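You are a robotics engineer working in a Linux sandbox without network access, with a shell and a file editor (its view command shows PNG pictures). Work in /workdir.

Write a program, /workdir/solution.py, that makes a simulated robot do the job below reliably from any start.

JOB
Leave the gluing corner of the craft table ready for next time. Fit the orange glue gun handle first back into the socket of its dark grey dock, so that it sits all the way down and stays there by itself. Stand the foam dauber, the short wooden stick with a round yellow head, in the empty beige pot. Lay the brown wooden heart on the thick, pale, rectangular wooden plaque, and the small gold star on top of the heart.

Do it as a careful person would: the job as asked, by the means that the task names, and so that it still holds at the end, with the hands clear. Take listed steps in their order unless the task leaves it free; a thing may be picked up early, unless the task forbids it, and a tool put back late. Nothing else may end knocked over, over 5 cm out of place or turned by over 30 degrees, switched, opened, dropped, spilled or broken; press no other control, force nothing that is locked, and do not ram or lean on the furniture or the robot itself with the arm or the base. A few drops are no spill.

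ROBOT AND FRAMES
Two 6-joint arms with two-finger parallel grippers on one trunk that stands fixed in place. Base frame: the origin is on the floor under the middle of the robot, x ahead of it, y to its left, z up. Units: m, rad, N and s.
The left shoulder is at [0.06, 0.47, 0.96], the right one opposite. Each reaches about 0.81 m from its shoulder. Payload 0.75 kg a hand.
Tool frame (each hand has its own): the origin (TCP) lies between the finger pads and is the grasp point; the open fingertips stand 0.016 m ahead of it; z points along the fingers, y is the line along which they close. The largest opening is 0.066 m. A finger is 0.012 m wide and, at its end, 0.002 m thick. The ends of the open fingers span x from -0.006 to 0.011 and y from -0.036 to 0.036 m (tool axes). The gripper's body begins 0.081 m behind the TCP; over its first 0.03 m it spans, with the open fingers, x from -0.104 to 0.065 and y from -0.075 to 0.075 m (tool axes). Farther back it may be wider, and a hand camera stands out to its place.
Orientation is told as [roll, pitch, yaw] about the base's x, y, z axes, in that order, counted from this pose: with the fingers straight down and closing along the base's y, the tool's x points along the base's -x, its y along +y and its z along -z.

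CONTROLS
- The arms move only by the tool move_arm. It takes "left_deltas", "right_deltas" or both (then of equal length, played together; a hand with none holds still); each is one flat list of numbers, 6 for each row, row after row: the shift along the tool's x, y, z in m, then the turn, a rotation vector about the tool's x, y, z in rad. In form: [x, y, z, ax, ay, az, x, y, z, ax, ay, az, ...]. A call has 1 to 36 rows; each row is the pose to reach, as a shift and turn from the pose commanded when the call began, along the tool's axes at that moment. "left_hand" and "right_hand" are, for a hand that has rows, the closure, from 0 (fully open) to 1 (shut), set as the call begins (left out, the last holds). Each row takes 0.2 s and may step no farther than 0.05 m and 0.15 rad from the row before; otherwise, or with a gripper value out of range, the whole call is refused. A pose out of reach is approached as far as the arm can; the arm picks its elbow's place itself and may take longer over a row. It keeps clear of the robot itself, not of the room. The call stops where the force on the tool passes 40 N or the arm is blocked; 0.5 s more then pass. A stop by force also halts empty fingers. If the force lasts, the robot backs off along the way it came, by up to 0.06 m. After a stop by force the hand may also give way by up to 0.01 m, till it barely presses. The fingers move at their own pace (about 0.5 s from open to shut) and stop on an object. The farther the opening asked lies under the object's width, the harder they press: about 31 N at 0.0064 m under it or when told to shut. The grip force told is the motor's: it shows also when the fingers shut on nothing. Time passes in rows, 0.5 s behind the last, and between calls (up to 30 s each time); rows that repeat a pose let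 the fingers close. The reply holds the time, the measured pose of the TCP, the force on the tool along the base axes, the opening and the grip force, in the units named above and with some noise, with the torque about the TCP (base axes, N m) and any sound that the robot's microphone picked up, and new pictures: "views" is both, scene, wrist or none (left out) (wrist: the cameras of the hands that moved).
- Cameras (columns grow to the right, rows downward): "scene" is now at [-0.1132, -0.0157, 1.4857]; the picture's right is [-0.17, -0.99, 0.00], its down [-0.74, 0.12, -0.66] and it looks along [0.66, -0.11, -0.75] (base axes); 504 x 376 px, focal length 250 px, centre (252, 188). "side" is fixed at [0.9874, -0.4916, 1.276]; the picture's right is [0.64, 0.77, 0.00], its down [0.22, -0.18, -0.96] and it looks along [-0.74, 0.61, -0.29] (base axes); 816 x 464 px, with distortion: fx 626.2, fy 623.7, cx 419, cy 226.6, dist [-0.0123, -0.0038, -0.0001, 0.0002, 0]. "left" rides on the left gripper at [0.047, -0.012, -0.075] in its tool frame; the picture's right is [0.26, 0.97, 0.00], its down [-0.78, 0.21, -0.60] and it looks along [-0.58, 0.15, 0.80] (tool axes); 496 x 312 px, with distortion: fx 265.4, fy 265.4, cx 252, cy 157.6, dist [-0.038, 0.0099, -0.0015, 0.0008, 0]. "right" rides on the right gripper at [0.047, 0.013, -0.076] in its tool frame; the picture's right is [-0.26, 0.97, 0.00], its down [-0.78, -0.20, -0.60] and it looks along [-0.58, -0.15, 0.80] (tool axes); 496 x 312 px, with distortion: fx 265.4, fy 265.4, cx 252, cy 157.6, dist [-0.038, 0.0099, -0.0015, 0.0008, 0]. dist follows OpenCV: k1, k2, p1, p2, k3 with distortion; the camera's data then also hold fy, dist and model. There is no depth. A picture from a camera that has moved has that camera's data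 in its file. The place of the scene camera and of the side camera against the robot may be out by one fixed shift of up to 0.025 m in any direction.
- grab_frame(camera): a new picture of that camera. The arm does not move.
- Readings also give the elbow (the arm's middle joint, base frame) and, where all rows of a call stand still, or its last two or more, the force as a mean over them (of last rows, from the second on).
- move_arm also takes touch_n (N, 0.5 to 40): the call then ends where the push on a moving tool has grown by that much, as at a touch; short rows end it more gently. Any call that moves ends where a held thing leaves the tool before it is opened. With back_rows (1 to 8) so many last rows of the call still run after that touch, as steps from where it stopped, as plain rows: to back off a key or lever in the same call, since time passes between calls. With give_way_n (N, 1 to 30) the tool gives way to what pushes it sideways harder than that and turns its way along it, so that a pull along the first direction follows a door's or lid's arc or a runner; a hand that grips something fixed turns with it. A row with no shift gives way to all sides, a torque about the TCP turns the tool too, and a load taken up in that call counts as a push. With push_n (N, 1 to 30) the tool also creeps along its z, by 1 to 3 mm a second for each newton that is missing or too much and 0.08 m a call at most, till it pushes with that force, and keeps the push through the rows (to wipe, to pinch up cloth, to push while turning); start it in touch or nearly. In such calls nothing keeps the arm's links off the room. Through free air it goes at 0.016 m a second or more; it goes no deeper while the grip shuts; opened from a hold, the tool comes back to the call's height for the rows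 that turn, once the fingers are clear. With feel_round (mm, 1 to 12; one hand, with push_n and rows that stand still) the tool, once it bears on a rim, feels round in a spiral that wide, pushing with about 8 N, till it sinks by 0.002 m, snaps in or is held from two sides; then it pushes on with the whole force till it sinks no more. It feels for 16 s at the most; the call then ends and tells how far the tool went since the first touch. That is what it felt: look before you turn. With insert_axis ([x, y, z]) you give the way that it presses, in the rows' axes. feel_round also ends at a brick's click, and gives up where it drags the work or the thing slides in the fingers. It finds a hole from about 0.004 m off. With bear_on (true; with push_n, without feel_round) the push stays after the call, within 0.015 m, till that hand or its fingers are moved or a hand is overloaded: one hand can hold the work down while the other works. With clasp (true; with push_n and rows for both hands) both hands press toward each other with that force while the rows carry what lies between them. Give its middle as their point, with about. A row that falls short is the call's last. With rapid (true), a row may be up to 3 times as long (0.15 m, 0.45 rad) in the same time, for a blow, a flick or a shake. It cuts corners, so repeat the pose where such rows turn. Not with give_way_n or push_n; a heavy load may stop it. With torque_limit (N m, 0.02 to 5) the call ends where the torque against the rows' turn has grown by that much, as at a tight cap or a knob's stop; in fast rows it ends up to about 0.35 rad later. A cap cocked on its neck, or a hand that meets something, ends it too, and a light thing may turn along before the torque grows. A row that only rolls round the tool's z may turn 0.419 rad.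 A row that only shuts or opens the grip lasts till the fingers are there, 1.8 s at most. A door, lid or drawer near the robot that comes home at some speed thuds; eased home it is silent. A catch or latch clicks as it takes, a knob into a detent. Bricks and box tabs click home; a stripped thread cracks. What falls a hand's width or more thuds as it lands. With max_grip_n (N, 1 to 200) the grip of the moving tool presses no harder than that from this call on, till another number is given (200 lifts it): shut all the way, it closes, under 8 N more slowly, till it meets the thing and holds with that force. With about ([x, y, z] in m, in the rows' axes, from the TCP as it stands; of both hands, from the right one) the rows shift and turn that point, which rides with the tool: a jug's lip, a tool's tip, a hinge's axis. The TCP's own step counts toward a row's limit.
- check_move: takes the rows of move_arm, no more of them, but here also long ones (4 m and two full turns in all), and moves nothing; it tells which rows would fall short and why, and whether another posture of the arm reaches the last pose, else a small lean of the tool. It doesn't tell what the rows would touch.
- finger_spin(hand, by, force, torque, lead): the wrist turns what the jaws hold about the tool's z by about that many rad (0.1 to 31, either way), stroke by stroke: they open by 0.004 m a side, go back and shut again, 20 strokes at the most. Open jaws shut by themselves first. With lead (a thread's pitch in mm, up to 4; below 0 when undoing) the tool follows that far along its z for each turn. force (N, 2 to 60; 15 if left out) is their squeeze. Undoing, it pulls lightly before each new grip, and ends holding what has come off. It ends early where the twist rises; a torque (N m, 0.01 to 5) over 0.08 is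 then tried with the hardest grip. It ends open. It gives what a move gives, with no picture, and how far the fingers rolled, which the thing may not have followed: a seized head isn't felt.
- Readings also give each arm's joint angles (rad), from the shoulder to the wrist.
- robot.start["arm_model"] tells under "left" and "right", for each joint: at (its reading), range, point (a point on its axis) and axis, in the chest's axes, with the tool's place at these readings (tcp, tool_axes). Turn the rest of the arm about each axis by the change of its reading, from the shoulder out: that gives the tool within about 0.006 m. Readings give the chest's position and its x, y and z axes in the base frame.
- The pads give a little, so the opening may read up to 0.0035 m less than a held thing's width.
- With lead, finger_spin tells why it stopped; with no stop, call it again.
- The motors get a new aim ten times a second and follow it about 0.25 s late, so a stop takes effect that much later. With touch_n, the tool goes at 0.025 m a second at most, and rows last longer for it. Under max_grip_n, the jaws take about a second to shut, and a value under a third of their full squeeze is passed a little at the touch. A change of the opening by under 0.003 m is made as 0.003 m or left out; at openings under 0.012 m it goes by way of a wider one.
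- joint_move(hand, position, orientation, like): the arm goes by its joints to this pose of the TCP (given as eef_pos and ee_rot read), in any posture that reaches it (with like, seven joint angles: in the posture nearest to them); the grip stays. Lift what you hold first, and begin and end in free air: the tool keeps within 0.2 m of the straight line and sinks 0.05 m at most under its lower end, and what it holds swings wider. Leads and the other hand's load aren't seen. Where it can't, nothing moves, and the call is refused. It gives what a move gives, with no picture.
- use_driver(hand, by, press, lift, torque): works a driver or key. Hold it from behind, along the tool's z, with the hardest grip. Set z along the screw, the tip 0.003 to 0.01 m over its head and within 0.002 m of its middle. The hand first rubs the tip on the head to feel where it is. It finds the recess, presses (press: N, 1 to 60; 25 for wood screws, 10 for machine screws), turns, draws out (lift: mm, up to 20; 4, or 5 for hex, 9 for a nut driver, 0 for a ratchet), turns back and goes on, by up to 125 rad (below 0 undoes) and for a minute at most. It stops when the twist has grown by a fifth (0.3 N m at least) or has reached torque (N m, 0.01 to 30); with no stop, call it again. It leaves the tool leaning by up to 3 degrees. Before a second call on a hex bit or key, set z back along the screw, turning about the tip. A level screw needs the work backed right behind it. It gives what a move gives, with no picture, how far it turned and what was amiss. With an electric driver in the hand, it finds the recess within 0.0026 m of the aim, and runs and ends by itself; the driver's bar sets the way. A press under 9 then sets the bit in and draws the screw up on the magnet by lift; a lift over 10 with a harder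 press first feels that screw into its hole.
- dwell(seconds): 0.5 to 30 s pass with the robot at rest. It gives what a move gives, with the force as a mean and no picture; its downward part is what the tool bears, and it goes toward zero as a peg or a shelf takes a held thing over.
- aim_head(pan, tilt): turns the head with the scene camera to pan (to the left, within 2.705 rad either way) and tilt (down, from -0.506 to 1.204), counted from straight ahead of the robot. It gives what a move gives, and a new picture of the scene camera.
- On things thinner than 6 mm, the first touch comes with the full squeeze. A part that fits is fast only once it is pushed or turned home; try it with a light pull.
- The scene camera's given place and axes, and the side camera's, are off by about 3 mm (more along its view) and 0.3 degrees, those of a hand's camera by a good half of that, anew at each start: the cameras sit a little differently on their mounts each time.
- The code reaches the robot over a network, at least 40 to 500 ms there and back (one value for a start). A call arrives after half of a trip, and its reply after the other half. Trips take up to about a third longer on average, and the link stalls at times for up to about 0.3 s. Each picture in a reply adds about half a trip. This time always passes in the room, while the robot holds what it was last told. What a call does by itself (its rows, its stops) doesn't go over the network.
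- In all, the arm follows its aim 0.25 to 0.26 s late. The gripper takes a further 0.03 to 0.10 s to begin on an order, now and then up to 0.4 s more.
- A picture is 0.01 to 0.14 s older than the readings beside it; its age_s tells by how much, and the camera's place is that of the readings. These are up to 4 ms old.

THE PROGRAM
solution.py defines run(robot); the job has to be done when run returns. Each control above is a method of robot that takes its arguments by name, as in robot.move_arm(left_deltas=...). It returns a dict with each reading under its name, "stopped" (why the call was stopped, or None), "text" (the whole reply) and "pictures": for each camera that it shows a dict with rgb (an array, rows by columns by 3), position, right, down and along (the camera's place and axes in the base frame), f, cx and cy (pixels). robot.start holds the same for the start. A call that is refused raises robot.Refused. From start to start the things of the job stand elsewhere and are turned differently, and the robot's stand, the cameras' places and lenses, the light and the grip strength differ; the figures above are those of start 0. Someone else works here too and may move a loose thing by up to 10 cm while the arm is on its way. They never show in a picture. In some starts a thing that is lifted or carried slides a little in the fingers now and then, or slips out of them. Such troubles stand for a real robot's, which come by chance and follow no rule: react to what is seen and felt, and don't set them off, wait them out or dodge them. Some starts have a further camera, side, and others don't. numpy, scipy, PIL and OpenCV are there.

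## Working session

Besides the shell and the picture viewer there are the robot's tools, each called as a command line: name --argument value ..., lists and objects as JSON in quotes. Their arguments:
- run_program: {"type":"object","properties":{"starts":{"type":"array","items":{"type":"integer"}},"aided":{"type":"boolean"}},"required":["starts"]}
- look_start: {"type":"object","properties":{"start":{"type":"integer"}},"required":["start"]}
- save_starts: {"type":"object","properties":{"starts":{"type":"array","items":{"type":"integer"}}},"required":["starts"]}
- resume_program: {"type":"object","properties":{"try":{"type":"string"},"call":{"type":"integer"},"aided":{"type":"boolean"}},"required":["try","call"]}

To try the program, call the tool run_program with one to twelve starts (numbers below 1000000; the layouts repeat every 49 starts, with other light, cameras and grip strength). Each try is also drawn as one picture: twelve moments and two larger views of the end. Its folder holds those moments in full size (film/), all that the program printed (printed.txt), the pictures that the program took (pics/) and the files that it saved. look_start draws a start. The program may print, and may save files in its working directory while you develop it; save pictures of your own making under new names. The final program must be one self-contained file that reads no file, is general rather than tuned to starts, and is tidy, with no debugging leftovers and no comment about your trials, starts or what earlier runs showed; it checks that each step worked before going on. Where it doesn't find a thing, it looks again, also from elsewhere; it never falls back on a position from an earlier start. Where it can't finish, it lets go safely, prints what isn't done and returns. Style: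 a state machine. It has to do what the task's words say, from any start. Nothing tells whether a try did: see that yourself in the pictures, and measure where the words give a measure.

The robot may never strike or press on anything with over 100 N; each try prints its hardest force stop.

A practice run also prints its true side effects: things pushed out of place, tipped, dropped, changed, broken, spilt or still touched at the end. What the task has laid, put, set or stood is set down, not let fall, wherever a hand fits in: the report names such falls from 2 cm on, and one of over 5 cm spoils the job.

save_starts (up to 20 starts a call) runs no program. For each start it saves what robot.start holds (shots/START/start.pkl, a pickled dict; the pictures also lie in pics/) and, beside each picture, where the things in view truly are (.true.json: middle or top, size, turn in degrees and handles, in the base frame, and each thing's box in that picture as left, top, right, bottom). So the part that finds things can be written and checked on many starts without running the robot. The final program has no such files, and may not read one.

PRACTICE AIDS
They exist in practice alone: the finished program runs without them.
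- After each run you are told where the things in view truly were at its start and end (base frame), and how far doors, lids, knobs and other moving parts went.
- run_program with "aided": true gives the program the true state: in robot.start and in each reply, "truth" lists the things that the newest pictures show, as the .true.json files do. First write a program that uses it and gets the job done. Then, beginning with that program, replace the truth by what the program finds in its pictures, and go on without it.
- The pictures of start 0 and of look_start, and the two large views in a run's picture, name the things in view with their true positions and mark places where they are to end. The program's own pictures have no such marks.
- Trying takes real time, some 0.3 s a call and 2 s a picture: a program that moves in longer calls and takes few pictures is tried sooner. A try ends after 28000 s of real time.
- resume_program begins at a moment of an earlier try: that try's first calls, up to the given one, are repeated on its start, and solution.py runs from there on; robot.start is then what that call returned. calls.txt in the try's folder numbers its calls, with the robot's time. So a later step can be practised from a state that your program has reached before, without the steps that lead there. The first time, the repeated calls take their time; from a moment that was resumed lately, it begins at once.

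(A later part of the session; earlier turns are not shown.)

```bash
cd /workdir; cat src/p1_geometry.py src/p2_shapes.py
```

```text
"""Tidies the gluing corner: gun into its dock, dauber into its pot, heart on the plaque, star on the heart.

The things are found by matching their known shapes to the edges and colours in the pictures.
One Kalman filter holds their poses together with the errors of the arms and cameras.
A state machine (class Job) takes the steps in order and checks each by touch and by sight.
"""
import copy
import enum
import itertools
import math
from collections import Counter, namedtuple

import cv2
import numpy as np
from numpy.linalg import inv, norm
from scipy.spatial import ConvexHull, cKDTree
from scipy.spatial.transform import Rotation

# ---------------------------------------------------------------------------------- geometry

X, Y, Z = np.eye(3)
DEG = math.pi / 180
TABLE = 0.86                                # height of the craft table
WORK_AREA = ((0.24, -0.38), (0.76, 0.38))   # the part of it that lies before the robot
SIDES = ('left', 'right')
OTHER = {'left': 'right', 'right': 'left'}


def unit(v):
    return v / np.maximum(norm(v, axis=-1, keepdims=True), 1e-12)


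def turn(vector):
    """The pose that turns by a rotation vector."""
    T = np.eye(4)
    T[:3, :3] = cv2.Rodrigues(np.array(vector, float))[0]
    return T


def shift(vector):
    T = np.eye(4)
    T[:3, 3] = vector
    return T


def apply(T, points):
    return np.asarray(points) @ T[:3, :3].T + T[:3, 3]


def nudge(T, step):
    """T shifted by step[:3] and turned about its own origin by step[3:], in its parent's axes."""
    out = turn(step[3:]) @ T
    out[:3, 3] = T[:3, 3] + step[:3]
    return out


def difference(A, B):
    """The step that nudges pose B into pose A."""
    R = A[:3, :3] @ B[:3, :3].T
    axis = np.array([R[2, 1] - R[1, 2], R[0, 2] - R[2, 0], R[1, 0] - R[0, 1]]) / 2
    sine = norm(axis)
    angle = math.atan2(sine, (np.trace(R) - 1) / 2)
    return np.concatenate([A[:3, 3] - B[:3, 3], axis * angle / max(sine, 1e-12)])


def is_near(A, B, distance, angle):
    step = difference(A, B)
    return norm(step[:3]) < distance and norm(step[3:]) < angle


def cheaper(*options):
    """Of several pairs of cost and choice, the first with the lowest cost."""
    return min(options, key=lambda option: option[0])


def grid(low, high, step):
    """Points at height zero that cover a rectangle."""
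    xs, ys = (np.arange(a, b + 1e-9, step) for a, b in zip(low, high))
    return np.array([(x, y, 0.0) for x in xs for y in ys])


def corners(low, high):
    return np.array(list(itertools.product(*zip(low, high))), float)


def circle(axis, count):
    """Unit vectors spread round an axis."""
    u = X if abs(axis[2]) > 0.9 else Z
    angles = (np.arange(count) + 0.5) * 2 * math.pi / count
    return np.outer(np.cos(angles), u) + np.outer(np.sin(angles), np.cross(axis, u))


class Solids:
    """A union of convex bodies, each given by its corners."""

    def __init__(self, bodies, spacing=0.008):
        planes = [np.unique(ConvexHull(body).equations.round(7), axis=0) for body in bodies]
        self.first = np.cumsum([0] + [len(p) for p in planes[:-1]])
        self.normals, self.offsets = np.hsplit(np.concatenate(planes), [3])
        self.frames = [self._frame(body, p, spacing) for body, p in zip(bodies, planes)]
        self.points = np.concatenate(self.frames)
        self.corners = np.concatenate(bodies)

    @staticmethod
    def _frame(body, planes, spacing):
        """Points along the edges of one body."""
        on_plane = np.abs(body @ planes[:, :3].T + planes[:, 3]) < 1e-6
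        points = [body]
        for i, j in itertools.combinations(range(len(body)), 2):
            if (on_plane[i] & on_plane[j]).sum() >= 2:
                points.append(np.linspace(body[i], body[j], int(norm(body[i] - body[j]) / spacing) + 2)[1:-1])
        return np.concatenate(points)

    def gaps(self, points):
        """How far each of the points stays outside, at least; negative inside."""
        return np.maximum.reduceat(self.normals @ points.T + self.offsets, self.first).min(0)

    def gap(self, points):
        return self.gaps(points).min() if len(points) else 1.0

    def hides(self, eye, points, margin=-0.0008):
        """Which of the points lie behind a body, grown by the margin, as seen from the eye."""
        length = norm(eye - points, axis=1)
        rate = self.normals @ unit(eye - points).T
        cut = -(self.normals @ points.T + self.offsets - margin) / np.where(abs(rate) < 1e-9, 1e-9, rate)
        enter = np.maximum.reduceat(np.where(rate <= -1e-9, cut, 0.002), self.first)
        leave = np.minimum.reduceat(np.where(rate > -1e-9, cut, length), self.first)
        return (np.maximum(enter, 0.002) < leave).any(0)


# ---------------------------------------------------------------------------------- the arms

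SHOULDER = {'left': np.array([0.06, 0.47, 0.96]), 'right': np.array([0.06, -0.47, 0.96])}
UPPER_ARM, FOREARM, HAND = np.array([0.0595, 0, 0.3]), 0.3, 0.1997
FINGERS_DOWN = turn(math.pi * Y)
OPEN = 0.066
PARKED = np.array([0, -0.28, 1.40, 0, 2.02, 0])
JOINT_LIMITS = np.array([(-1.9, -1.0, 0.74, -2.2, 0.40, -2.78), (1.9, 1.08, 2.40, 2.2, 2.03, 2.78)])
JOINT_COMFORT = np.array([(-1.6, -0.7, 1.12, -1.9, 0.70, -2.48), (1.6, 0.78, 2.10, 1.9, 1.73, 2.48)])
STRETCHED = 0.95   # with the elbow straighter than this, the joints' friction alone may read as a force stop

UPPER_ARM_BODY = Solids([corners((-0.035, -0.045, 0.05), (0.035, 0.045, 0.3)),
                         corners((-0.035, -0.05, 0.26), (0.09, 0.05, 0.335))], 0.03)
FOREARM_BODY = Solids([corners((-0.03, -0.045, -0.03), (0.03, 0.045, 0.19)),
                       corners((-0.035, -0.04, 0.19), (0.035, 0.04, 0.325))], 0.03)
HAND_BODY = Solids([corners((-0.030, -0.076, -0.098), (0.036, 0.076, -0.068)),
                    corners((-0.106, -0.030, -0.137), (-0.030, 0.030, -0.086)),
                    corners((0.036, -0.027, -0.097), (0.067, 0.027, -0.068)),
                    corners((-0.036, -0.036, -0.225), (0.036, 0.036, -0.098))], 0.015)
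FINGER_TIP = np.array([(0.0083, 0, 0.016), (-0.0017, 0, 0.016)])
FINGER_ROOT = np.array([(0.0244, 0, -0.042), (-0.0225, 0, -0.042)])
FINGER_FACE = np.vstack([np.linspace(*FINGER_TIP, 20), *np.linspace(FINGER_TIP, FINGER_ROOT, 60)])
FINGER_BODY = Solids([np.vstack([FINGER_TIP, FINGER_TIP + 0.0025 * Y, FINGER_ROOT + 0.0058 * Y,
                                 [(0.0198, 0.0272, -0.042), (-0.0170, 0.0272, -0.042)]]),
                      corners((-0.026, 0.0058, -0.070), (0.026, 0.028, -0.042)),
                      corners((0.026, 0.0058, -0.070), (0.034, 0.022, -0.052))], 0.004)


def link_poses(side, q):
    """The poses of upper arm, forearm and tool at the joint angles q."""
    upper = shift(SHOULDER[side]) @ turn(q[0] * Z) @ turn(q[1] * Y)
    fore = upper @ shift(UPPER_ARM) @ turn(q[2] * Y)
    tool = fore @ shift(FOREARM * Z) @ turn(q[3] * Z) @ turn(q[4] * Y) @ turn(q[5] * Z) @ shift(HAND * Z)
    return upper, fore, tool


def tool_pose(side, q):
    return link_poses(side, q)[2]


def joint_angles(side, T):
    """The joint angles, elbow up, for one tool pose or an array of them."""
    wrist = T[..., :3, 3] - HAND * T[..., :3, 2] - SHOULDER[side]
    upper, offset = norm(UPPER_ARM), math.atan2(UPPER_ARM[0], UPPER_ARM[2])
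    bend = np.arccos(np.clip(((wrist ** 2).sum(-1) - upper ** 2 - FOREARM ** 2) / (2 * upper * FOREARM), -1, 1))
    waist = np.arctan2(wrist[..., 1], wrist[..., 0])
    lean = (np.arctan2(norm(wrist[..., :2], axis=-1), wrist[..., 2])
            - np.arctan2(FOREARM * np.sin(bend), upper + FOREARM * np.cos(bend)))
    cw, sw, cp, sp = (f(a)[..., None] for a in (waist, lean + bend) for f in (np.cos, np.sin))
    ahead, across = cw * T[..., 0, :3] + sw * T[..., 1, :3], cw * T[..., 1, :3] - sw * T[..., 0, :3]
    below, along = cp * ahead - sp * T[..., 2, :3], sp * ahead + cp * T[..., 2, :3]
    return np.stack([waist, lean - offset, bend + offset, np.arctan2(across[..., 2], below[..., 2]),
                     np.arccos(np.clip(along[..., 2], -1, 1)), np.arctan2(along[..., 1], -along[..., 0])], -1)


def strain(side, T, slack=0.0):
    """The cost of tool poses for the arm; infinite near the limits of its joints, less so with slack (rad)."""
    q = joint_angles(side, T)
    inside = ((q >= JOINT_LIMITS[0] - slack) & (q <= JOINT_LIMITS[1] + slack)).all(-1)
    outside_comfort = (q - np.clip(q, *JOINT_COMFORT)) / 0.3
    stretch = np.maximum(STRETCHED - q[..., 2], 0) / 0.07
    return np.where(inside, outside_comfort ** 2 @ [1, 1, 1.5, 1, 1, 1] + stretch ** 2, np.inf)


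def upward(q):
    """The direction of up in the tool's axes, for an array of joint angles."""
    pitch = q[..., 1] + q[..., 2]
    xy = -np.sin(pitch) * np.exp(-1j * q[..., 3])
    zx = (np.cos(pitch) + 1j * xy.real) * np.exp(-1j * q[..., 4])
    xy = (zx.imag + 1j * xy.imag) * np.exp(-1j * q[..., 5])
    return np.stack([xy.real, xy.imag, zx.real], -1)


def finger_poses(tool, opening):
    """The poses of both fingers; the second is the mirror image of the first."""
    return [tool @ np.diag([1, sign, 1, 1]) @ shift(opening / 2 * Y) for sign in (1, -1)]


def arm_parts(side, q, opening):
    """Pairs of body and pose that make up an arm, the fingers last."""
    upper, fore, tool = link_poses(side, q)
    return [(UPPER_ARM_BODY, upper), (FOREARM_BODY, fore), (HAND_BODY, tool),
            *((FINGER_BODY, T) for T in finger_poses(tool, opening))]


# ---------------------------------------------------------------------------------- the things

# Ranges of log brightness, log red/green and log green/blue, each against the table's colour.
# A second set of ranges is for the look of a surface that mirrors the light.
BLACK, GREY = ((-2.50, -0.75), (-0.25, 0.35), (-0.45, 0.20)), ((-1.50, -0.12), (-0.22, 0.14), (-0.45, 0.02))
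ORANGE = [((-0.85, 0.15), (0.16, 0.95), (0.14, 0.90)), ((0.05, 0.30), (0.08, 0.20), (0.14, 0.40))]
COLOURS = {
    'orange': ORANGE,
    'copper': [*ORANGE, ((-1.30, -0.10), (0.25, 0.95), (0.28, 1.00))],
    'gold': [((-0.90, 0.25), (-0.10, 0.60), (0.23, 1.40)), ((0.12, 0.30), (-0.20, -0.05), (-0.25, -0.05))],
    'dark': [BLACK, GREY],
    'black': [BLACK],
    'grey': [GREY],
    'yellow': [((-0.80, 0.20), (-0.10, 0.40), (0.33, 1.40))],
    'beige': [((-0.90, 0.10), (0.02, 0.45), (0.05, 0.58))],
    'shade': [((-2.20, -0.35), (0.02, 0.45), (-0.08, 0.45))],
    'brown': [((-0.95, -0.08), (0.15, 0.65), (-0.08, 0.30))],
    'plain': [((-1.60, 0.30), (-0.25, 0.65), (-0.45, 0.16))],
    'pale': [((-0.25, 0.20), (-0.06, 0.10), (-0.10, 0.14))],
}
SMOOTH, CREASE, TUBE = range(3)


class Shape:
    """A thing's bodies, sample points on its edges, and spots of known colour.

    An edge sample has a direction, the normals of the two faces that meet there and a radius of rounding.
    """

    def __init__(self, symmetry=1):
        self.symmetry = symmetry
        self.rests = [np.eye(4)]   # the ways in which it can be set down
        self.props = []            # and further ways in which it may end up after a fall
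        self._bodies, self._edges, self._spots = [], [], []

    def line(self, a, b, normal1, normal2, count, radius=0.0, kind=CREASE):
        for u in (np.arange(count) + 0.5) / max(count, 1):
            self._edges.append(np.r_[a + (b - a) * u, unit(b - a), normal1, normal2, radius, kind])

    def ring(self, centre, axis, size, count, radius=0.0, kind=SMOOTH, facing=1):
        for out in circle(axis, count):
            self._edges.append(np.r_[centre + (size - radius) * out - radius * axis, np.cross(axis, out),
                                     axis, facing * out, radius, kind])

    def box(self, low, high, counts=(0, 0, 0), radius=0.0, kind=SMOOTH):
        low, high = np.array(low), np.array(high)
        self._bodies.append(corners(low + 0.2 * radius, high - 0.2 * radius))
        half = np.diag((high - low) / 2 - radius)
        for k, a, b in itertools.product(range(3), (-1, 1), (-1, 1)):
            u, v = a * half[k - 1], b * half[k - 2]
            middle = (low + high) / 2 + u + v
            self.line(middle - half[k], middle + half[k], unit(u), unit(v), counts[k], radius, kind)

    def rod(self, a, b, size, count=0, rim=(0, 0), radius=0.001):
        a, b = np.array(a), np.array(b)
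        axis = unit(b - a)
        self._bodies.append(np.vstack([end + size * circle(axis, 12) for end in (a, b)]))
        for sign, end, samples in zip((-1, 1), (a, b), rim):
            self.line(a, b, sign * axis, 0 * axis, count, size, TUBE)
            self.ring(end, sign * axis, size, samples, radius)

    def cone(self, ends, sizes, count):
        """A cone whose ends are square to the x axis."""
        base, tip = (end + size * circle(X, 12) for end, size in zip(np.array(ends), sizes))
        faces = unit(np.cross(np.roll(base, -1, 0) - base, tip - base))
        self._bodies.append(np.vstack([base, tip]))
        for k in range(12):
            self.line(base[k], tip[k], faces[k - 1], faces[k], count, kind=SMOOTH)

    def outline(self, points, top, spacing, bottom=None):
        """The upper, and maybe the lower, edges of a wall that runs anticlockwise through the points."""
        for a, b in zip(points, np.roll(points, -1, 0)):
            out, count = np.cross(unit(b - a), Z), math.ceil(norm(b - a) / spacing)
            self.line(a + top * Z, b + top * Z, Z, out, count)
            if bottom is not None:
                self.line(a + bottom * Z, b + bottom * Z, -Z, out, count, kind=SMOOTH)

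    def slab(self, points, top):
        self._bodies.append(np.vstack([points, points + top * Z]))

    def spots(self, colour, points, depth=0.0):
        """Points that show in this colour; they lie up to depth under the surface."""
        self._spots += [np.r_[point, depth, list(COLOURS).index(colour)] for point in points]

    def finish(self):
        edges, spots = np.array(self._edges), np.array(self._spots)
        self.point, self.along, self.normal1, self.normal2 = np.hsplit(edges[:, :12], 4)
        self.radius, self.kind = edges[:, 12], edges[:, 13]
        self.spot, self.spot_depth, self.spot_colour = spots[:, :3], spots[:, 3], spots[:, 4].astype(int)
        self.solids = Solids(self._bodies)
        self.height = self.solids.corners[:, 2].max()
        self.middle = self.solids.points.mean(0)
        self.is_flat = self.height < 0.02
        self.extent = norm(self.solids.points[:, :2], axis=1).max()
        return self

    def contour(self, eye):
        """The points and directions of the edges that face the eye."""
        sight = unit(eye - self.point)
        a, b = (self.normal1 * sight).sum(1), (self.normal2 * sight).sum(1)
        tube, crease = self.kind == TUBE, (self.kind == CREASE) & (a > 0) & (b > 0)
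        between, out = unit(self.normal1 + self.normal2), unit(np.cross(self.along, sight))
        out *= np.sign((np.where(tube[:, None], self.along, out) * between).sum(1))[:, None]
        points = self.point + self.radius[:, None] * np.where(crease[:, None], between, out)
        shown = tube | crease | (a * b < 0)
        return points[shown], self.along[shown]


def rectangle(x0, x1, half_width):
    return np.array([(x0, -half_width, 0), (x1, -half_width, 0), (x1, half_width, 0), (x0, half_width, 0)])


BARREL_HEIGHT, BARREL_RADIUS = 0.1186, 0.0188
SOCKET_FLOOR, SOCKET_RIM = 0.016, 0.042
POT_FLOOR, POT_RIM = 0.004, 0.080
HEART_TOP, PLAQUE_TOP, STAR_TOP = 0.010, 0.014, 0.004
TRIGGER = np.linspace((0.0315, 0, 0.060), (0.0315, 0, 0.095), 8)
HALF_HEART = np.array([(0, -34.4, 0), (35.9, 4.2, 0), (37.4, 8, 0), (38.3, 12.5, 0), (37.6, 16.8, 0), (30.6, 29.6, 0),
                       (26.2, 33.1, 0), (21, 34.6, 0), (15.5, 33.3, 0), (0, 23, 0)]) / 1000


def gun_shape():
    """Origin under the middle of the foot, x toward the nozzle."""
    shape, z = Shape(), BARREL_HEIGHT
    shape.box((-0.025, -0.015, 0), (0.025, 0.015, 0.030), (8, 6, 4), 0.003)
    shape.box((-0.0186, -0.0128, 0.028), (0.0168, 0.0128, z), (0, 0, 12), 0.007)
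    shape.rod((-0.0398, 0, z), (0.0703, 0, z), BARREL_RADIUS, 16, (24, 24), 0.003)
    shape.box((0.027, -0.006, 0.060), (0.036, 0.006, 0.100))
    shape.cone([(0.0703, 0, z - 0.0025), (0.0971, 0, z - 0.0147)], (0.0122, 0.0013), 8)
    shape.rod((-0.085, 0, z), (-0.040, 0, z), 0.0055)
    on_axis = np.linspace((-0.03, 0, z), (0.06, 0, z), 12)
    shape.spots('orange', on_axis + 0.011 * np.tile(circle(X, 4), (3, 1)), 0.035)
    shape.spots('orange', [(0, 0, h) for h in np.linspace(0.045, 0.09, 4)], 0.03)
    shape.spots('dark', [(x, y, 0.015) for x in (-0.017, 0, 0.017) for y in (-0.007, 0.007)], 0.025)
    shape.spots('copper', np.linspace((0.077, 0, z - 0.0055), (0.085, 0, z - 0.009), 3), 0.016)
    shape.rests += [shift(0.015 * Z) @ turn(sign * 88 * DEG * X) for sign in (1, -1)]
    shape.props += [turn(tilt * DEG * Y) @ shift(-edge * X) for tilt, edge in ((55, 0.024), (-62, -0.024))]
    return shape.finish()


def dock_shape():
    """Origin on the table under the middle of the socket, x toward the drip pad."""
    shape = Shape()
    shape.box((-0.0615, -0.0603, 0), (0.1403, 0.0603, 0.0115), (20, 12, 0), 0.003)
    shape.box((-0.0322, -0.0218, 0.004), (0.0322, 0.0218, SOCKET_RIM), (8, 6, 4), 0.003)
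    shape.box((0.045, -0.053, 0.010), (0.075, -0.030, 0.026))
    shape.outline(rectangle(-0.0295, 0.0295, 0.019)[::-1], SOCKET_RIM, 0.007)
    shape.outline(rectangle(0.067, 0.130, 0.030), 0.015, 0.008)
    shape.spots('orange', grid((0.08, -0.018), (0.12, 0.018), 0.018) + 0.015 * Z)
    shape.spots('grey', [(x, y, 0.013) for x in (-0.05, -0.01, 0.03, 0.09, 0.125) for y in (-0.046, 0.046)])
    shape.spots('black', [(x, 0, SOCKET_RIM) for x in (-0.015, 0, 0.015)])
    return shape.finish()


def dauber_shape():
    shape = Shape(symmetry=0)
    shape.rod((0, 0, 0), (0, 0, 0.0214), 0.0177, 4, (24, 24), 0.002)
    shape.rod((0, 0, 0.0214), (0, 0, 0.100), 0.0076, 16, (0, 12))
    shape.spots('yellow', 0.011 * circle(Z, 8) + 0.011 * Z, 0.022)
    shape.spots('beige', [h * Z for h in np.linspace(0.04, 0.094, 6)], 0.025)
    shape.rests.append(shift(0.0203 * Z) @ turn(97.4 * DEG * Y))
    return shape.finish()


def pot_shape():
    shape = Shape(symmetry=0)
    shape.rod((0, 0, 0), (0, 0, POT_RIM), 0.0274, 10, (0, 24))
    shape.ring(0 * Z, -Z, 0.0259, 24, 0.001)
    shape.ring(POT_RIM * Z, Z, 0.0243, 32, kind=CREASE, facing=-1)
    shape.spots('shade', 0.013 * circle(Z, 6) + POT_RIM * Z)
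    shape.spots('beige', np.vstack([0.022 * circle(Z, 8) + h * Z for h in (0.015, 0.035)]), 0.012)
    return shape.finish()


def heart_shape():
    """The y axis points from the tip to the notch."""
    shape = Shape()
    shape.outline(np.vstack([HALF_HEART, HALF_HEART[-2:0:-1] * (-1, 1, 1)]), HEART_TOP, 0.005, bottom=0)
    for half in (HALF_HEART, HALF_HEART * (-1, 1, 1)):
        shape.slab(half, HEART_TOP)
        shape.spots('brown', 0.7 * np.vstack([half[[1, 4, 6]], np.linspace(half[0], half[1], 4)[:3]]) + HEART_TOP * Z)
    return shape.finish()


def plaque_shape():
    shape = Shape(symmetry=2)
    shape.box((-0.0546, -0.0422, 0), (0.0546, 0.0422, PLAQUE_TOP), (16, 12, 0), 0.001, CREASE)
    shape.spots('pale', grid((-0.045, -0.03), (0.045, 0.03), 0.03) + PLAQUE_TOP * Z)
    return shape.finish()


def star_shape():
    """One of the five tips points along y."""
    shape = Shape(symmetry=5)
    angles = np.radians(90 + 36 * np.arange(10))
    points = np.c_[np.cos(angles), np.sin(angles), 0 * angles] * np.tile([0.0192, 0.0087], 5)[:, None]
    shape.outline(points, STAR_TOP, 0.005, bottom=0)
    for k in range(0, 10, 2):
        shape.slab(np.array([points[k - 1], points[k], points[k + 1], -0.3 * points[k]]), STAR_TOP)
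    shape.spots('gold', np.vstack([0.35 * points[::2], 0 * Z]) + STAR_TOP * Z)
    shape.spots('plain', 2.3 * points[1::2] + STAR_TOP * Z)
    return shape.finish()


SHAPES = {'dock': dock_shape(), 'gun': gun_shape(), 'heart': heart_shape(), 'pot': pot_shape(),
          'dauber': dauber_shape(), 'plaque': plaque_shape(), 'star': star_shape()}

# A step puts a thing on a support, with its origin at seat in the support's frame. On its way there it
# passes a rim of that height over the seat, and it counts as done within play of the seat.
Step = namedtuple('Step', 'thing support seat rim play words')
STEPS = (
    Step('gun', 'dock', SOCKET_FLOOR * Z, SOCKET_RIM - SOCKET_FLOOR, 0.008, 'the glue gun in its dock'),
    Step('dauber', 'pot', POT_FLOOR * Z, POT_RIM - POT_FLOOR, 0.018, 'the foam dauber in the pot'),
    Step('heart', 'plaque', PLAQUE_TOP * Z, 0.0, 0.014, 'the heart on the plaque'),
    Step('star', 'heart', HEART_TOP * Z + 0.002 * Y, 0.0, 0.011, 'the star on the heart'),
)
HOVER = 0.022   # how far over the rim a thing arrives
SUPPORT = {step.thing: step.support for step in STEPS}
CONTAINER = {step.thing: step.support for step in STEPS if step.rim}
# What else than the table a thing may be found on, and how high.
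BEARERS = {'gun': [('dock', SOCKET_FLOOR), ('dock', 0.012)],
           'dauber': [('pot', POT_FLOOR), ('dock', 0.012)],
           'heart': [('plaque', PLAQUE_TOP), ('dock', 0.012)],
           'star': [('heart', HEART_TOP), ('plaque', PLAQUE_TOP), ('dock', 0.012)]}

# The table's fittings, in the dock's frame: the corner of its top, the racks with cards and seals,
# and the spaces of the tall tools and of the dock's cord.
TABLE_EDGES = np.array([0.32, 0.30])
CORNER = Solids([corners((-0.14, -0.21, -1), (*TABLE_EDGES, 1))], 1.0)
RACKS = [corners((-0.3, -0.2, -0.1), (0.045, -0.075, 0.016)), corners((0.11, -0.195, -0.1), (0.29, -0.145, 0.016))]
FITTINGS = Solids(RACKS + [corners((-0.6, -1.0, -0.1), (0.36, -0.33, 0.25)),
                           corners((-0.5, -0.1, -0.1), (-0.08, 0.1, 0.11))], 1.0)

# ---------------------------------------------------------------------------------- grasps

# Tool poses in a thing's frame, their costs, and the shifts from which the fingers slide in level;
# the openings to come and to go with; the range of widths that a good hold reads; and the squeeze.
Grasps = namedtuple('Grasps', 'poses costs entries opening release widths force')
PAD = np.array([0.003, 0, 0.004])


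def pinch(heading, tilt, flip):
    """The tool pointing down, its tip swung by tilt toward the heading, and maybe turned half round."""
    return turn(heading * Z) @ turn(-tilt * Y) @ FINGERS_DOWN @ turn(flip * math.pi * Z)


def flat_pinch(point, heading, tilt, flip, thickness):
    """A pinch of a flat thing, and how far its fingers reach back and ahead of the point within that thickness.

    The lowest corners of the fingertips are at the height of the point.
    """
    tool = pinch(heading, tilt, flip)
    face = apply(tool, FINGER_FACE)
    lowest = face[:, 2].min()
    along = face[face[:, 2] < lowest + thickness] @ (math.cos(heading), math.sin(heading), 0)
    return shift(point - lowest * Z) @ tool, along.min(), along.max()


def gun_grasps():
    """Across the barrel, with the shut fingers clear of handle and trigger; or across foot or lower handle."""
    keep_off = Solids([SHAPES['gun'].solids.frames[k] for k in (1, 3)], 1.0)
    rolls = [sign * roll for roll in (12, 24, 36, 48, 60, 72, 78, 84, 90, 102) for sign in (1, -1)]
    for x, pitch, roll, flip in itertools.product(np.arange(-0.03, 0.061, 0.01), range(-70, 71, 10), [0, *rolls], (0, 1)):
        tool = shift((x, 0, BARREL_HEIGHT)) @ turn(roll * DEG * X) @ pinch(0, pitch * DEG, flip) @ shift(-PAD + 0.002 * Z)
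        if all(keep_off.gap(apply(T, FINGER_FACE)) > 0 for T in finger_poses(tool, 2 * BARREL_RADIUS)):
            yield tool, ((x - 0.01) / 0.03) ** 2 + (pitch / 55) ** 2 + min((roll / 30) ** 2, 3) + 0.3 * flip, 0 * X
    for heading, tilt, flip in itertools.product((90, -90), range(36, 145, 6), (0, 1)):
        tool, cost = pinch(heading * DEG, tilt * DEG, flip) @ shift(-PAD - 0.002 * Z), ((tilt - 90) / 45) ** 2 + 0.3 * flip
        for skew in (0, -10, 10, -20, 20):
            yield shift(0.016 * Z) @ turn(skew * DEG * Y) @ tool, cost + 7 + abs(skew) / 8, 0 * X
        if tilt >= 80:
            yield shift((-0.001, 0, 0.045)) @ tool, cost + 5, 0 * X


def dauber_grasps():
    """Across the stick near its end; less deep, or nearer the head, for a dauber that lies on the table."""
    for heading, tilt, flip in itertools.product(range(0, 360, 15), range(0, 141, 10), (0, 1)):
        tool, cost = pinch(heading * DEG, tilt * DEG, flip) @ shift(-PAD), min(((tilt - 10) / 35) ** 2, 4) + 0.6 * flip
        if tilt <= 80:
            yield shift(0.088 * Z) @ tool @ shift(-0.002 * Z), cost, 0 * X
        if tilt >= 30:
            yield shift(0.088 * Z) @ tool @ shift(-0.006 * Z), cost + 1, 0 * X
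            yield shift(0.055 * Z) @ tool @ shift(-0.005 * Z), cost + 1, 0 * X


def heart_grasps():
    """The heart is as wide as the fingers open. They take the slim wedge between a lobe and the side opposite."""
    for sign, tilt, flip in itertools.product((1, -1), range(-35, 46, 5), (0, 1)):
        heading, middle = (90 + 35 * sign) * DEG, (0.0078 * sign, 0.0039, 0.0015)
        tool, _, ahead = flat_pinch(middle, heading, tilt * DEG, flip, 0.008)
        inward, leftward, _ = turn(heading * Z)[:3, :3].T
        yield (shift(-ahead * inward) @ tool, ((tilt - 10) / 22) ** 2 + 0.5 * flip,
               -0.022 * inward + 0.002 * sign * leftward)


def star_grasps():
    """Across the star, square to one of its tips, where it is narrowest to the touch."""
    for heading, tilt, flip in itertools.product(range(18, 360, 36), range(-40, 41, 5), (0, 1)):
        tool, back, ahead = flat_pinch(0 * Z, 0, tilt * DEG, flip, 0.003)
        yield turn(heading * DEG * Z) @ shift(-(back + ahead) / 2 * X) @ tool, (tilt / 15) ** 2 + 0.5 * flip, 0 * X


def entry_pose(name, thing, tool):
    """The pose at which the open fingers come down beside a thing, to hold it with the tool at the given pose."""
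    grasps, grasp = GRASPS[name], inv(thing) @ tool
    nearest = norm(grasps.poses[:, :3, :3] - grasp[:3, :3], axis=(1, 2)).argmin()
    return shift(thing[:3, :3] @ grasps.entries[nearest]) @ tool


def grasp_set(name, candidates, opening, *rest):
    """Those of the candidates in which the open hand is clear of the thing itself."""
    points = SHAPES[name].solids.points
    kept = [(tool, cost, entry) for tool, cost, entry in candidates
            if HAND_BODY.gap(apply(inv(tool), points)) > 0.007
            and all(FINGER_BODY.gap(apply(inv(T), points - entry)) > 0.0025 for T in finger_poses(tool, opening))]
    return Grasps(*(np.array(column) for column in zip(*kept)), opening, *rest)


GRASPS = {'gun': grasp_set('gun', gun_grasps(), OPEN, OPEN, (0.028, 0.061), 200),
          'dauber': grasp_set('dauber', dauber_grasps(), 0.058, 0.034, (0.008, 0.020), 200),
          'heart': grasp_set('heart', heart_grasps(), OPEN, OPEN, (0.050, 0.067), 20),
          'star': grasp_set('star', star_grasps(), 0.054, 0.044, (0.022, 0.037), 200)}
```

```bash
cd /workdir; cat src/p3_pictures.py; sed -n 1,200p src/p4_world.py
```

```text
# ---------------------------------------------------------------------------------- pictures

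ORIENTATIONS = 8


class View:
    """One picture as from a pinhole camera. World.prepare sets its pose and what the robot hides."""

    def __init__(self, camera, picture):
        self.camera = camera
        self.focal = np.array([picture['f'], picture.get('fy', picture['f'])], float)
        self.centre = np.array([picture['cx'], picture['cy']], float) - 0.5
        rgb = np.ascontiguousarray(picture['rgb'][..., :3])
        if 'dist' in picture:
            matrix = np.array([[self.focal[0], 0, self.centre[0]], [0, self.focal[1], self.centre[1]], [0, 0, 1]])
            rgb = cv2.undistort(rgb, matrix, np.array(picture['dist'], float))
        self.size = np.array(rgb.shape[1::-1])
        self.rgb = cv2.GaussianBlur(rgb.astype(np.float32), (0, 0), 0.5)
        self.image = cv2.GaussianBlur(np.sqrt(rgb.astype(np.float32) / 255), (0, 0), 0.6)
        self.given = shift(picture['position'])
        self.given[:3, :3] = Rotation.from_matrix(np.c_[picture['right'], picture['down'], picture['along']]).as_matrix()
        self.pose = self.given
        self.blocked = np.zeros(rgb.shape[:2], np.uint8)
        self.table_colour, self.grain = np.median(self.rgb, (0, 1)), 0.003
        self._maps = {}

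    @property
    def eye(self):
        return self.pose[:3, 3]

    def local(self, points):
        return (points - self.eye) @ self.pose[:3, :3]

    def project(self, points):
        local = self.local(points)
        pixels = local[..., :2] / np.maximum(local[..., 2:], 0.005) * self.focal + self.centre
        return np.where(local[..., 2:] > 0.005, pixels, -999.0)

    def pixel_size(self, point):
        return max(self.local(point)[2], 0.03) / self.focal[0]

    def across(self, points, directions):
        """For edges: their normals in the picture, and how far they move along these per metre of shift."""
        local = self.local(points)
        rates = np.eye(2, 3) - local[:, :2, None] / local[:, None, 2:] * Z
        rates = (rates * self.focal[:, None] / local[:, None, 2:]) @ self.pose[:3, :3].T
        normals = unit(np.einsum('nij,nj->ni', rates, directions))[:, ::-1] * (1, -1)
        return normals, np.einsum('ni,nij->nj', normals, rates)

    @staticmethod
    def at(image, pixels):
        if pixels.size == 0:
            return np.zeros(pixels.shape[:-1] + image.shape[2:])
        flat = pixels.astype(np.float32).reshape(len(pixels), -1, 2)
        values = cv2.remap(image, flat, None, cv2.INTER_LINEAR, borderMode=cv2.BORDER_REPLICATE)
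        return values.reshape(pixels.shape[:-1] + image.shape[2:])

    def shows(self, points):
        """Which points fall into the picture and beside the robot."""
        pixels = self.project(points)
        columns, rows = np.clip(pixels + 0.5, 0, self.size - 1).astype(int).T
        return ((pixels > 3) & (pixels < self.size - 4)).all(1) & (self.blocked[rows, columns] == 0)

    def block(self, points, margin):
        """Marks the part of the picture that a convex body covers, with a margin in pixels."""
        pixels = self.project(points[self.local(points)[:, 2] > 0.008])
        if len(pixels) > 2:
            hull = cv2.convexHull(np.round(pixels).astype(np.int32))
            cv2.fillConvexPoly(self.blocked, hull, 255)
            cv2.polylines(self.blocked, [hull], True, 255, int(2 * margin + 1))

    def fork(self):
        """A copy in which more can be blocked."""
        twin = copy.copy(self)
        twin.blocked, twin._maps = self.blocked.copy(), {}
        return twin

    def sample_table(self, points, earlier):
        """Takes the table's colour and the strength of its grain from points on it, or else from an earlier view."""
        pixels = self.project(points)
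        if len(pixels) >= 40:
            colours = self.at(self.rgb, pixels)
            self.table_colour = np.median(colours[colours[:, 1] >= np.percentile(colours[:, 1], 30)], 0)
            step = self.at(self.image, pixels + 0.35) - self.at(self.image, pixels - 0.35)
            self.grain = float(np.clip(np.percentile(norm(step, axis=1), 35), 0.002, 0.008))
        elif earlier:
            self.table_colour, self.grain = earlier
        self._maps = {}
        return self.table_colour, self.grain

    def find_edges(self, pixels, normals, reach):
        """The offsets along the normals, and the strengths, of the likeliest edges within reach."""
        steps = np.arange(-reach - 1, reach + 1.01, 0.5)
        lines = pixels[:, None] + steps[:, None] * normals[:, None]
        along = (normals[:, ::-1] * (1, -1))[:, None]
        profile = sum(self.at(self.image, lines + k * along) for k in (-1, 0, 1)) / 3
        slope = norm(profile[:, 2:] - profile[:, :-2], axis=2)
        before, middle, after, steps = slope[:, :-2], slope[:, 1:-1], slope[:, 2:], steps[2:-2]
        merit = (middle >= before) * (middle >= after) * np.sqrt(middle) * np.exp(-(steps / reach) ** 2)
        best = np.arange(len(pixels)), merit.argmax(1)
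        bend = np.minimum(before[best] - 2 * middle[best] + after[best], -1e-6)
        offsets = steps[best[1]] + np.clip(0.25 * (before[best] - after[best]) / bend, -0.5, 0.5)
        return offsets, np.where(merit[best] > 0, middle[best], 0)

    def sureness(self, strengths):
        """From 0 to 1: how far edges of these strengths stand out from the grain."""
        return strengths ** 2 / (strengths ** 2 + (3 * self.grain) ** 2)

    def _framed(self, maps, neutral):
        maps = np.where(self.blocked == 0, np.array(maps, np.float32), np.float32(neutral))
        maps[:, [0, -1], :] = maps[:, :, [0, -1]] = neutral
        return maps

    def edge_maps(self, tolerance):
        """For each orientation: how surely an edge lies within the tolerance (pixels) of each pixel."""
        if tolerance not in self._maps:
            dx, dy = (cv2.Sobel(self.image, cv2.CV_32F, k, 1 - k, scale=1 / 8) for k in (1, 0))
            angles = np.arange(ORIENTATIONS) * math.pi / ORIENTATIONS
            slopes = np.array([norm(dx * math.cos(a) + dy * math.sin(a), axis=2) for a in angles])
            slopes = np.maximum(slopes - 1.4 * np.roll(slopes, ORIENTATIONS // 2, 0), 0) * (self.blocked == 0)
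            disc = cv2.getStructuringElement(cv2.MORPH_ELLIPSE, (2 * (tolerance // 2) + 1,) * 2)
            self._maps[tolerance] = self._framed(
                [cv2.GaussianBlur(cv2.dilate(s / (s + 4 * self.grain), disc), (0, 0), 0.3 + 0.35 * tolerance)
                 for s in slopes.astype(np.float32)], 0.15)
        return self._maps[tolerance]

    def colour_maps(self):
        """For each of COLOURS: how well each pixel fits it."""
        if 'colours' not in self._maps:
            red, green, blue = np.log((self.rgb + 12) / (self.table_colour + 12)).transpose(2, 0, 1)
            measures = ((red, 0.15), (red - green, 0.05), (green - blue, 0.07))

            def fit(ranges):
                return np.exp(-sum(((value - np.clip(value, *bounds)) / soft) ** 2
                                   for (value, soft), bounds in zip(measures, ranges)))

            self._maps['colours'] = self._framed([np.max([*map(fit, looks)], 0) for looks in COLOURS.values()], 0.35)
        return self._maps['colours']

    def mean_of(self, maps, layers, points, offsets):
        """For each offset: the mean that the maps hold at the points shifted by it, each point in its own layer."""
        local = self.local(points).T.astype(np.float32)[:, None] + (offsets @ self.pose[:3, :3]).T.astype(np.float32)[..., None]
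        depth = np.maximum(local[2], np.float32(0.005))
        column, row = (np.clip(local[k] / depth * np.float32(self.focal[k]) + np.float32(self.centre[k] + 0.5),
                               0, self.size[k] - 1).astype(np.int32) for k in (0, 1))
        return maps.ravel()[(layers * self.size[1] + row) * self.size[0] + column].mean(1)

    def colour_fit(self, spots, colours, offsets):
        """For each offset: how well the spots, shifted by it, show all of their colours."""
        fits = [self.mean_of(self.colour_maps(), colour, spots[colours == colour], offsets) for colour in set(colours)]
        return np.prod(fits, 0) ** (1 / len(fits))

    def edge_layers(self, points, directions):
        normals = self.across(points, directions)[0]
        return np.round(np.arctan2(normals[:, 1], normals[:, 0]) * ORIENTATIONS / math.pi).astype(int) % ORIENTATIONS

    def match(self, name, pose, offsets, tolerance):
        """How well a thing fits the picture when its pose is shifted by each of the offsets."""
        shape = SHAPES[name]
        colour = self.colour_fit(apply(pose, shape.spot), shape.spot_colour, offsets)
        scores = np.zeros(len(offsets))
        likely = np.flatnonzero(colour > 0.42)
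        tiles = np.floor(offsets[likely] / 0.12) @ (1, 100, 10000)
        for tile in np.unique(tiles):
            group = likely[tiles == tile]
            middle = offsets[group].mean(0)
            eye = apply(inv(pose), self.eye - middle)
            points, directions = shape.contour(eye)
            keep = np.flatnonzero(~shape.solids.hides(eye, points))
            if len(keep) < 8:
                continue
            keep = keep[::len(keep) // 70 + 1]
            points, directions = apply(pose, points[keep]), directions[keep] @ pose[:3, :3].T
            layers = self.edge_layers(points + middle, directions)
            edges = self.mean_of(self.edge_maps(tolerance), layers, points, offsets[group])
            scores[group] = (0.15 + edges) * colour[group] ** (2 if name == 'star' else 0.7)
        return scores

    def candidates(self, name, poses, offsets, count):
        """The best-fitting distinct poses among all of the poses, each shifted by all of the offsets."""
        tolerance = int(np.clip(round(0.003 / self.pixel_size(poses[0][:3, 3] + offsets.mean(0))), 1, 7))
        found = []
        for pose in poses:
            scores = self.match(name, pose, offsets, tolerance)
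            for _ in range(3):
                k = scores.argmax()
                if scores[k] > 0.2:
                    found.append((scores[k], shift(offsets[k]) @ pose))
                scores[norm(offsets - offsets[k], axis=1) < 0.012] = 0
        distinct = []
        for _, pose in sorted(found, key=lambda item: -item[0]):
            steps = [difference(pose, other) for other in distinct]
            if len(distinct) < count and all(norm(step[:3]) > 0.008 or norm(step[3:]) > 0.3 for step in steps):
                distinct.append(pose)
        return distinct


def resting_poses(name, height, rest):
    """A thing that rests this way at the origin of a surface of this height, in all of its turns."""
    shape = SHAPES[name]
    period = 2 * math.pi if rest[2, 2] < 0.9 else 2 * math.pi / shape.symmetry if shape.symmetry else 0.01
    yaws = np.linspace(0, period, math.ceil(period * max(shape.extent, 0.03) / 0.006), endpoint=False)
    return [shift(height * Z) @ turn(yaw * Z) @ rest for yaw in yaws]


# ---------------------------------------------------------------------------------- the filter

BLOCKS = [(side, part) for side in SIDES for part in ('joints', 'flex', 'mount')] + ['scene', *SHAPES]
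SLOT = {block: np.arange(6 * k, 6 * k + 6) for k, block in enumerate(BLOCKS)}
STATES = 6 * len(BLOCKS)
IDENTITY = np.eye(4)


def spread(shifts, degrees):
    """The covariance of a pose from its standard deviations."""
    return np.diag(np.r_[np.broadcast_to(shifts, 3), np.broadcast_to(degrees, 3) * DEG] ** 2)


FLEX = spread(0.0008, 0.2)
NEWLY_FOUND = spread((0.015, 0.015, 0.0004), (0.3, 0.3, 12))
TUMBLED = spread((0.015, 0.015, 0.008), 12)
SET_DOWN = spread((0.003, 0.003, 0.0015), (1.2, 1.2, 4))
IN_FINGERS = spread((0.002, 0.0008, 0.002), (2.5, 5, 2.5))

# The three edges of a finger that its own camera sees against the room.
FINGER_EDGES = np.array([((0.0058, 0.0001, 0.0159), (0.0008, 0.0001, 0.0159)),
                         ((-0.0039, 0.0007, 0.0098), (-0.0176, 0.0045, -0.0289)),
                         ((0.0092, 0.0052, 0.0096), (0.0162, 0.0198, -0.0246))])


class Evidence(namedtuple('Evidence', 'share edges colour')):
    """The share of a thing's outline in view, and the shares of that and of its colours that a picture bears out."""

    @property
    def score(self):
        return self.edges * (0.55 + 0.45 * self.colour)

    def is_plain(self, name):
        """Whether it is beyond doubt; the grain of the wood can mimic the star's short edges."""
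        return self.share > 0.5 and self.edges > (0.55 if name == 'star' else 0.45)


# Under the first score a thing is gone; over the second it is seen; over the third it is accepted at a new place.
SCORES = {'dock': (0.25, 0.40, 0.52), 'gun': (0.22, 0.38, 0.52), 'heart': (0.25, 0.42, 0.56), 'pot': (0.25, 0.42, 0.52),
          'dauber': (0.25, 0.42, 0.52), 'plaque': (0.20, 0.35, 0.48), 'star': (0.20, 0.36, 0.50)}


def read_pose(reply, side):
    T = shift(reply[f'{side}_eef_pos'])
    T[:3, :3] = Rotation.from_euler('xyz', reply[f'{side}_ee_rot']).as_matrix()
    return T @ FINGERS_DOWN


class World:
    """The true poses of hands, cameras and things, as far as readings and pictures tell them.

    An arm's state is an offset for each joint, a small flex of the tool that fades as the arm moves,
    and the error of its camera's mount. A thing's state nudges a base pose, on the table or in a hand.
    """

    def __init__(self, start):
        self.x, self.P = np.zeros(STATES), np.zeros((STATES, STATES))
        self.base, self.holder, self.known, self.confirmed = {}, {}, set(), set()
        self.q, self.opening, self.table_look, self.overview = {}, {}, {}, None
        self.reset('scene', spread(0.013, 0.4))
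        for side in SIDES:
            self.reset((side, 'joints'), np.diag(np.radians([1.2, 0.8, 0.8, 3.2, 1.0, 3.0]) ** 2))
            self.reset((side, 'flex'), FLEX)
            self.reset((side, 'mount'), spread(0.0018, 0.25))
        self.read(start)
        self.mount = {side: inv(read_pose(start, side)) @ View(side, start['pictures'][side]).given for side in SIDES}

    def fork(self):
        twin = copy.copy(self)
        for field in ('x', 'P', 'base', 'holder', 'known'):
            setattr(twin, field, getattr(self, field).copy())
        return twin

    def reset(self, block, covariance):
        slot = SLOT[block]
        self.x[slot] = self.P[slot] = self.P[:, slot] = 0
        self.loosen(block, covariance)

    def loosen(self, block, covariance):
        self.P[np.ix_(SLOT[block], SLOT[block])] += covariance

    def read(self, reply):
        """Takes in the arms' readings."""
        for side in SIDES:
            q = joint_angles(side, read_pose(reply, side))
            travel = norm(q - self.q.get(side, q))
            kept, flex = math.exp(-travel / 0.5), SLOT[side, 'flex']
            self.x[flex] *= kept
            self.P[flex] *= kept
            self.P[:, flex] *= kept
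            self.loosen((side, 'flex'), (1 - kept ** 2) * FLEX)
            self.loosen((side, 'joints'), travel * (0.05 * DEG) ** 2 * np.eye(6))
            self.q[side], self.opening[side] = q, reply[f'{side}_grip_width']

    # Poses, at the present state or at another one.

    def joints(self, side):
        return self.q[side] + self.x[SLOT[side, 'joints']]

    def tool(self, side, x=None):
        x = self.x if x is None else x
        return tool_pose(side, self.q[side] + x[SLOT[side, 'joints']]) @ nudge(IDENTITY, x[SLOT[side, 'flex']])

    def readings_for(self, side, tool):
        """The joint readings at which the tool truly has this pose."""
        unflexed = tool @ inv(nudge(IDENTITY, self.x[SLOT[side, 'flex']]))
        return joint_angles(side, unflexed) - self.x[SLOT[side, 'joints']]

    def camera(self, view, x):
        if view.camera == 'scene':
            return nudge(view.given, x[SLOT['scene']])
        side = view.camera
        return self.tool(side, x) @ nudge(inv(tool_pose(side, self.q[side])) @ view.given, x[SLOT[side, 'mount']])

    def in_hand(self, name):
        return nudge(self.base[name], self.x[SLOT[name]])

    def thing(self, name, x=None):
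        x = self.x if x is None else x
        T = nudge(self.base[name], x[SLOT[name]])
        return self.tool(self.holder[name], x) @ T if name in self.holder else T

    def things(self, without=()):
        """The poses of the things that aren't held, also of those that have gone missing from there."""
        return {name: self.thing(name) for name in self.base if name not in without and name not in self.holder}

    def is_mapped(self):
        """Whether the places of all the tall things are sure."""
        return all(self.is_sure(name) for name, shape in SHAPES.items() if shape.height > 0.05)

    def is_sure(self, name):
        return name in self.holder or name in self.known & self.confirmed

    def arm(self, side, with_load=False):
        load = [(SHAPES[name].solids, self.thing(name)) for name in self.holder if self.holder[name] == side]
        return arm_parts(side, self.joints(side), self.opening[side]) + (load if with_load else [])

    def jacobian(self, pose_at, blocks):
        J, here = np.zeros((6, STATES)), pose_at(self.x)
        for k in np.concatenate([SLOT[block] for block in blocks if block in SLOT]):
            x = self.x.copy()
            x[k] += 1e-4
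            J[:, k] = difference(pose_at(x), here) / 1e-4
        return J

    def thing_jacobian(self, name):
        side = self.holder.get(name)
        return self.jacobian(lambda x: self.thing(name, x), [name, (side, 'joints'), (side, 'flex')])

    def camera_jacobian(self, view):
        blocks = [view.camera] + [(view.camera, part) for part in ('joints', 'flex', 'mount')]
        return self.jacobian(lambda x: self.camera(view, x), blocks)

    # What happens to things.

    def put(self, name, pose, covariance):
        self.holder.pop(name, None)
        self.base[name] = pose
        self.known.add(name)
        self.reset(name, covariance)

    def hold(self, name, side, in_hand):
        self.put(name, in_hand, np.zeros((6, 6)))
        self.holder[name] = side
        self.may_slide(name, 1.0)

    def may_slide(self, name, scale):
        """Allows for a held thing having shifted or turned about the fingertips."""
        lever = np.eye(6)
        lever[:3, 3:] = np.cross(np.eye(3), self.in_hand(name)[:3, 3] - PAD).T
        self.loosen(name, scale ** 2 * lever @ IN_FINGERS @ lever.T)

    # Pictures.

    def prepare(self, view):
        """Sets a view's pose, masks the robot in it and samples the table's colour."""
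        view.pose = self.camera(view, self.x)
        view.blocked[:] = 0
        for side in SIDES:
            doubt = math.sqrt(self.P[(SLOT[side, 'joints'][3],) * 2]) * 0.3 + 0.006
            parts = self.arm(side)
            if side == view.camera:
                parts = [(FINGER_BODY, T) for T in finger_poses(self.tool(side), self.opening[side])]
                doubt = 0.0012 + 2 * math.sqrt(self.P[(SLOT[side, 'mount'][0],) * 2])
            for body, T in parts:
                for frame in body.frames:
                    view.block(apply(T, frame), min(doubt / view.pixel_size(T[:3, 3]), 30))
        table = self.table_points(0.012, 0.012)
        table = table[self.unhidden(view, table)]
        self.table_look[view.camera] = view.sample_table(table, self.table_look.get(view.camera))

    def table_points(self, step, margin):
        """Points on the free part of the table's corner, or all over the work area while the dock is unknown."""
        points = grid(*WORK_AREA, step) + TABLE * Z
        if 'dock' not in self.known:
            return points
        local = apply(inv(self.thing('dock')), points)
        return points[(CORNER.gaps(local) < -margin) & (FITTINGS.gaps(local) > margin)]

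    def unhidden(self, view, points, owner=None):
```

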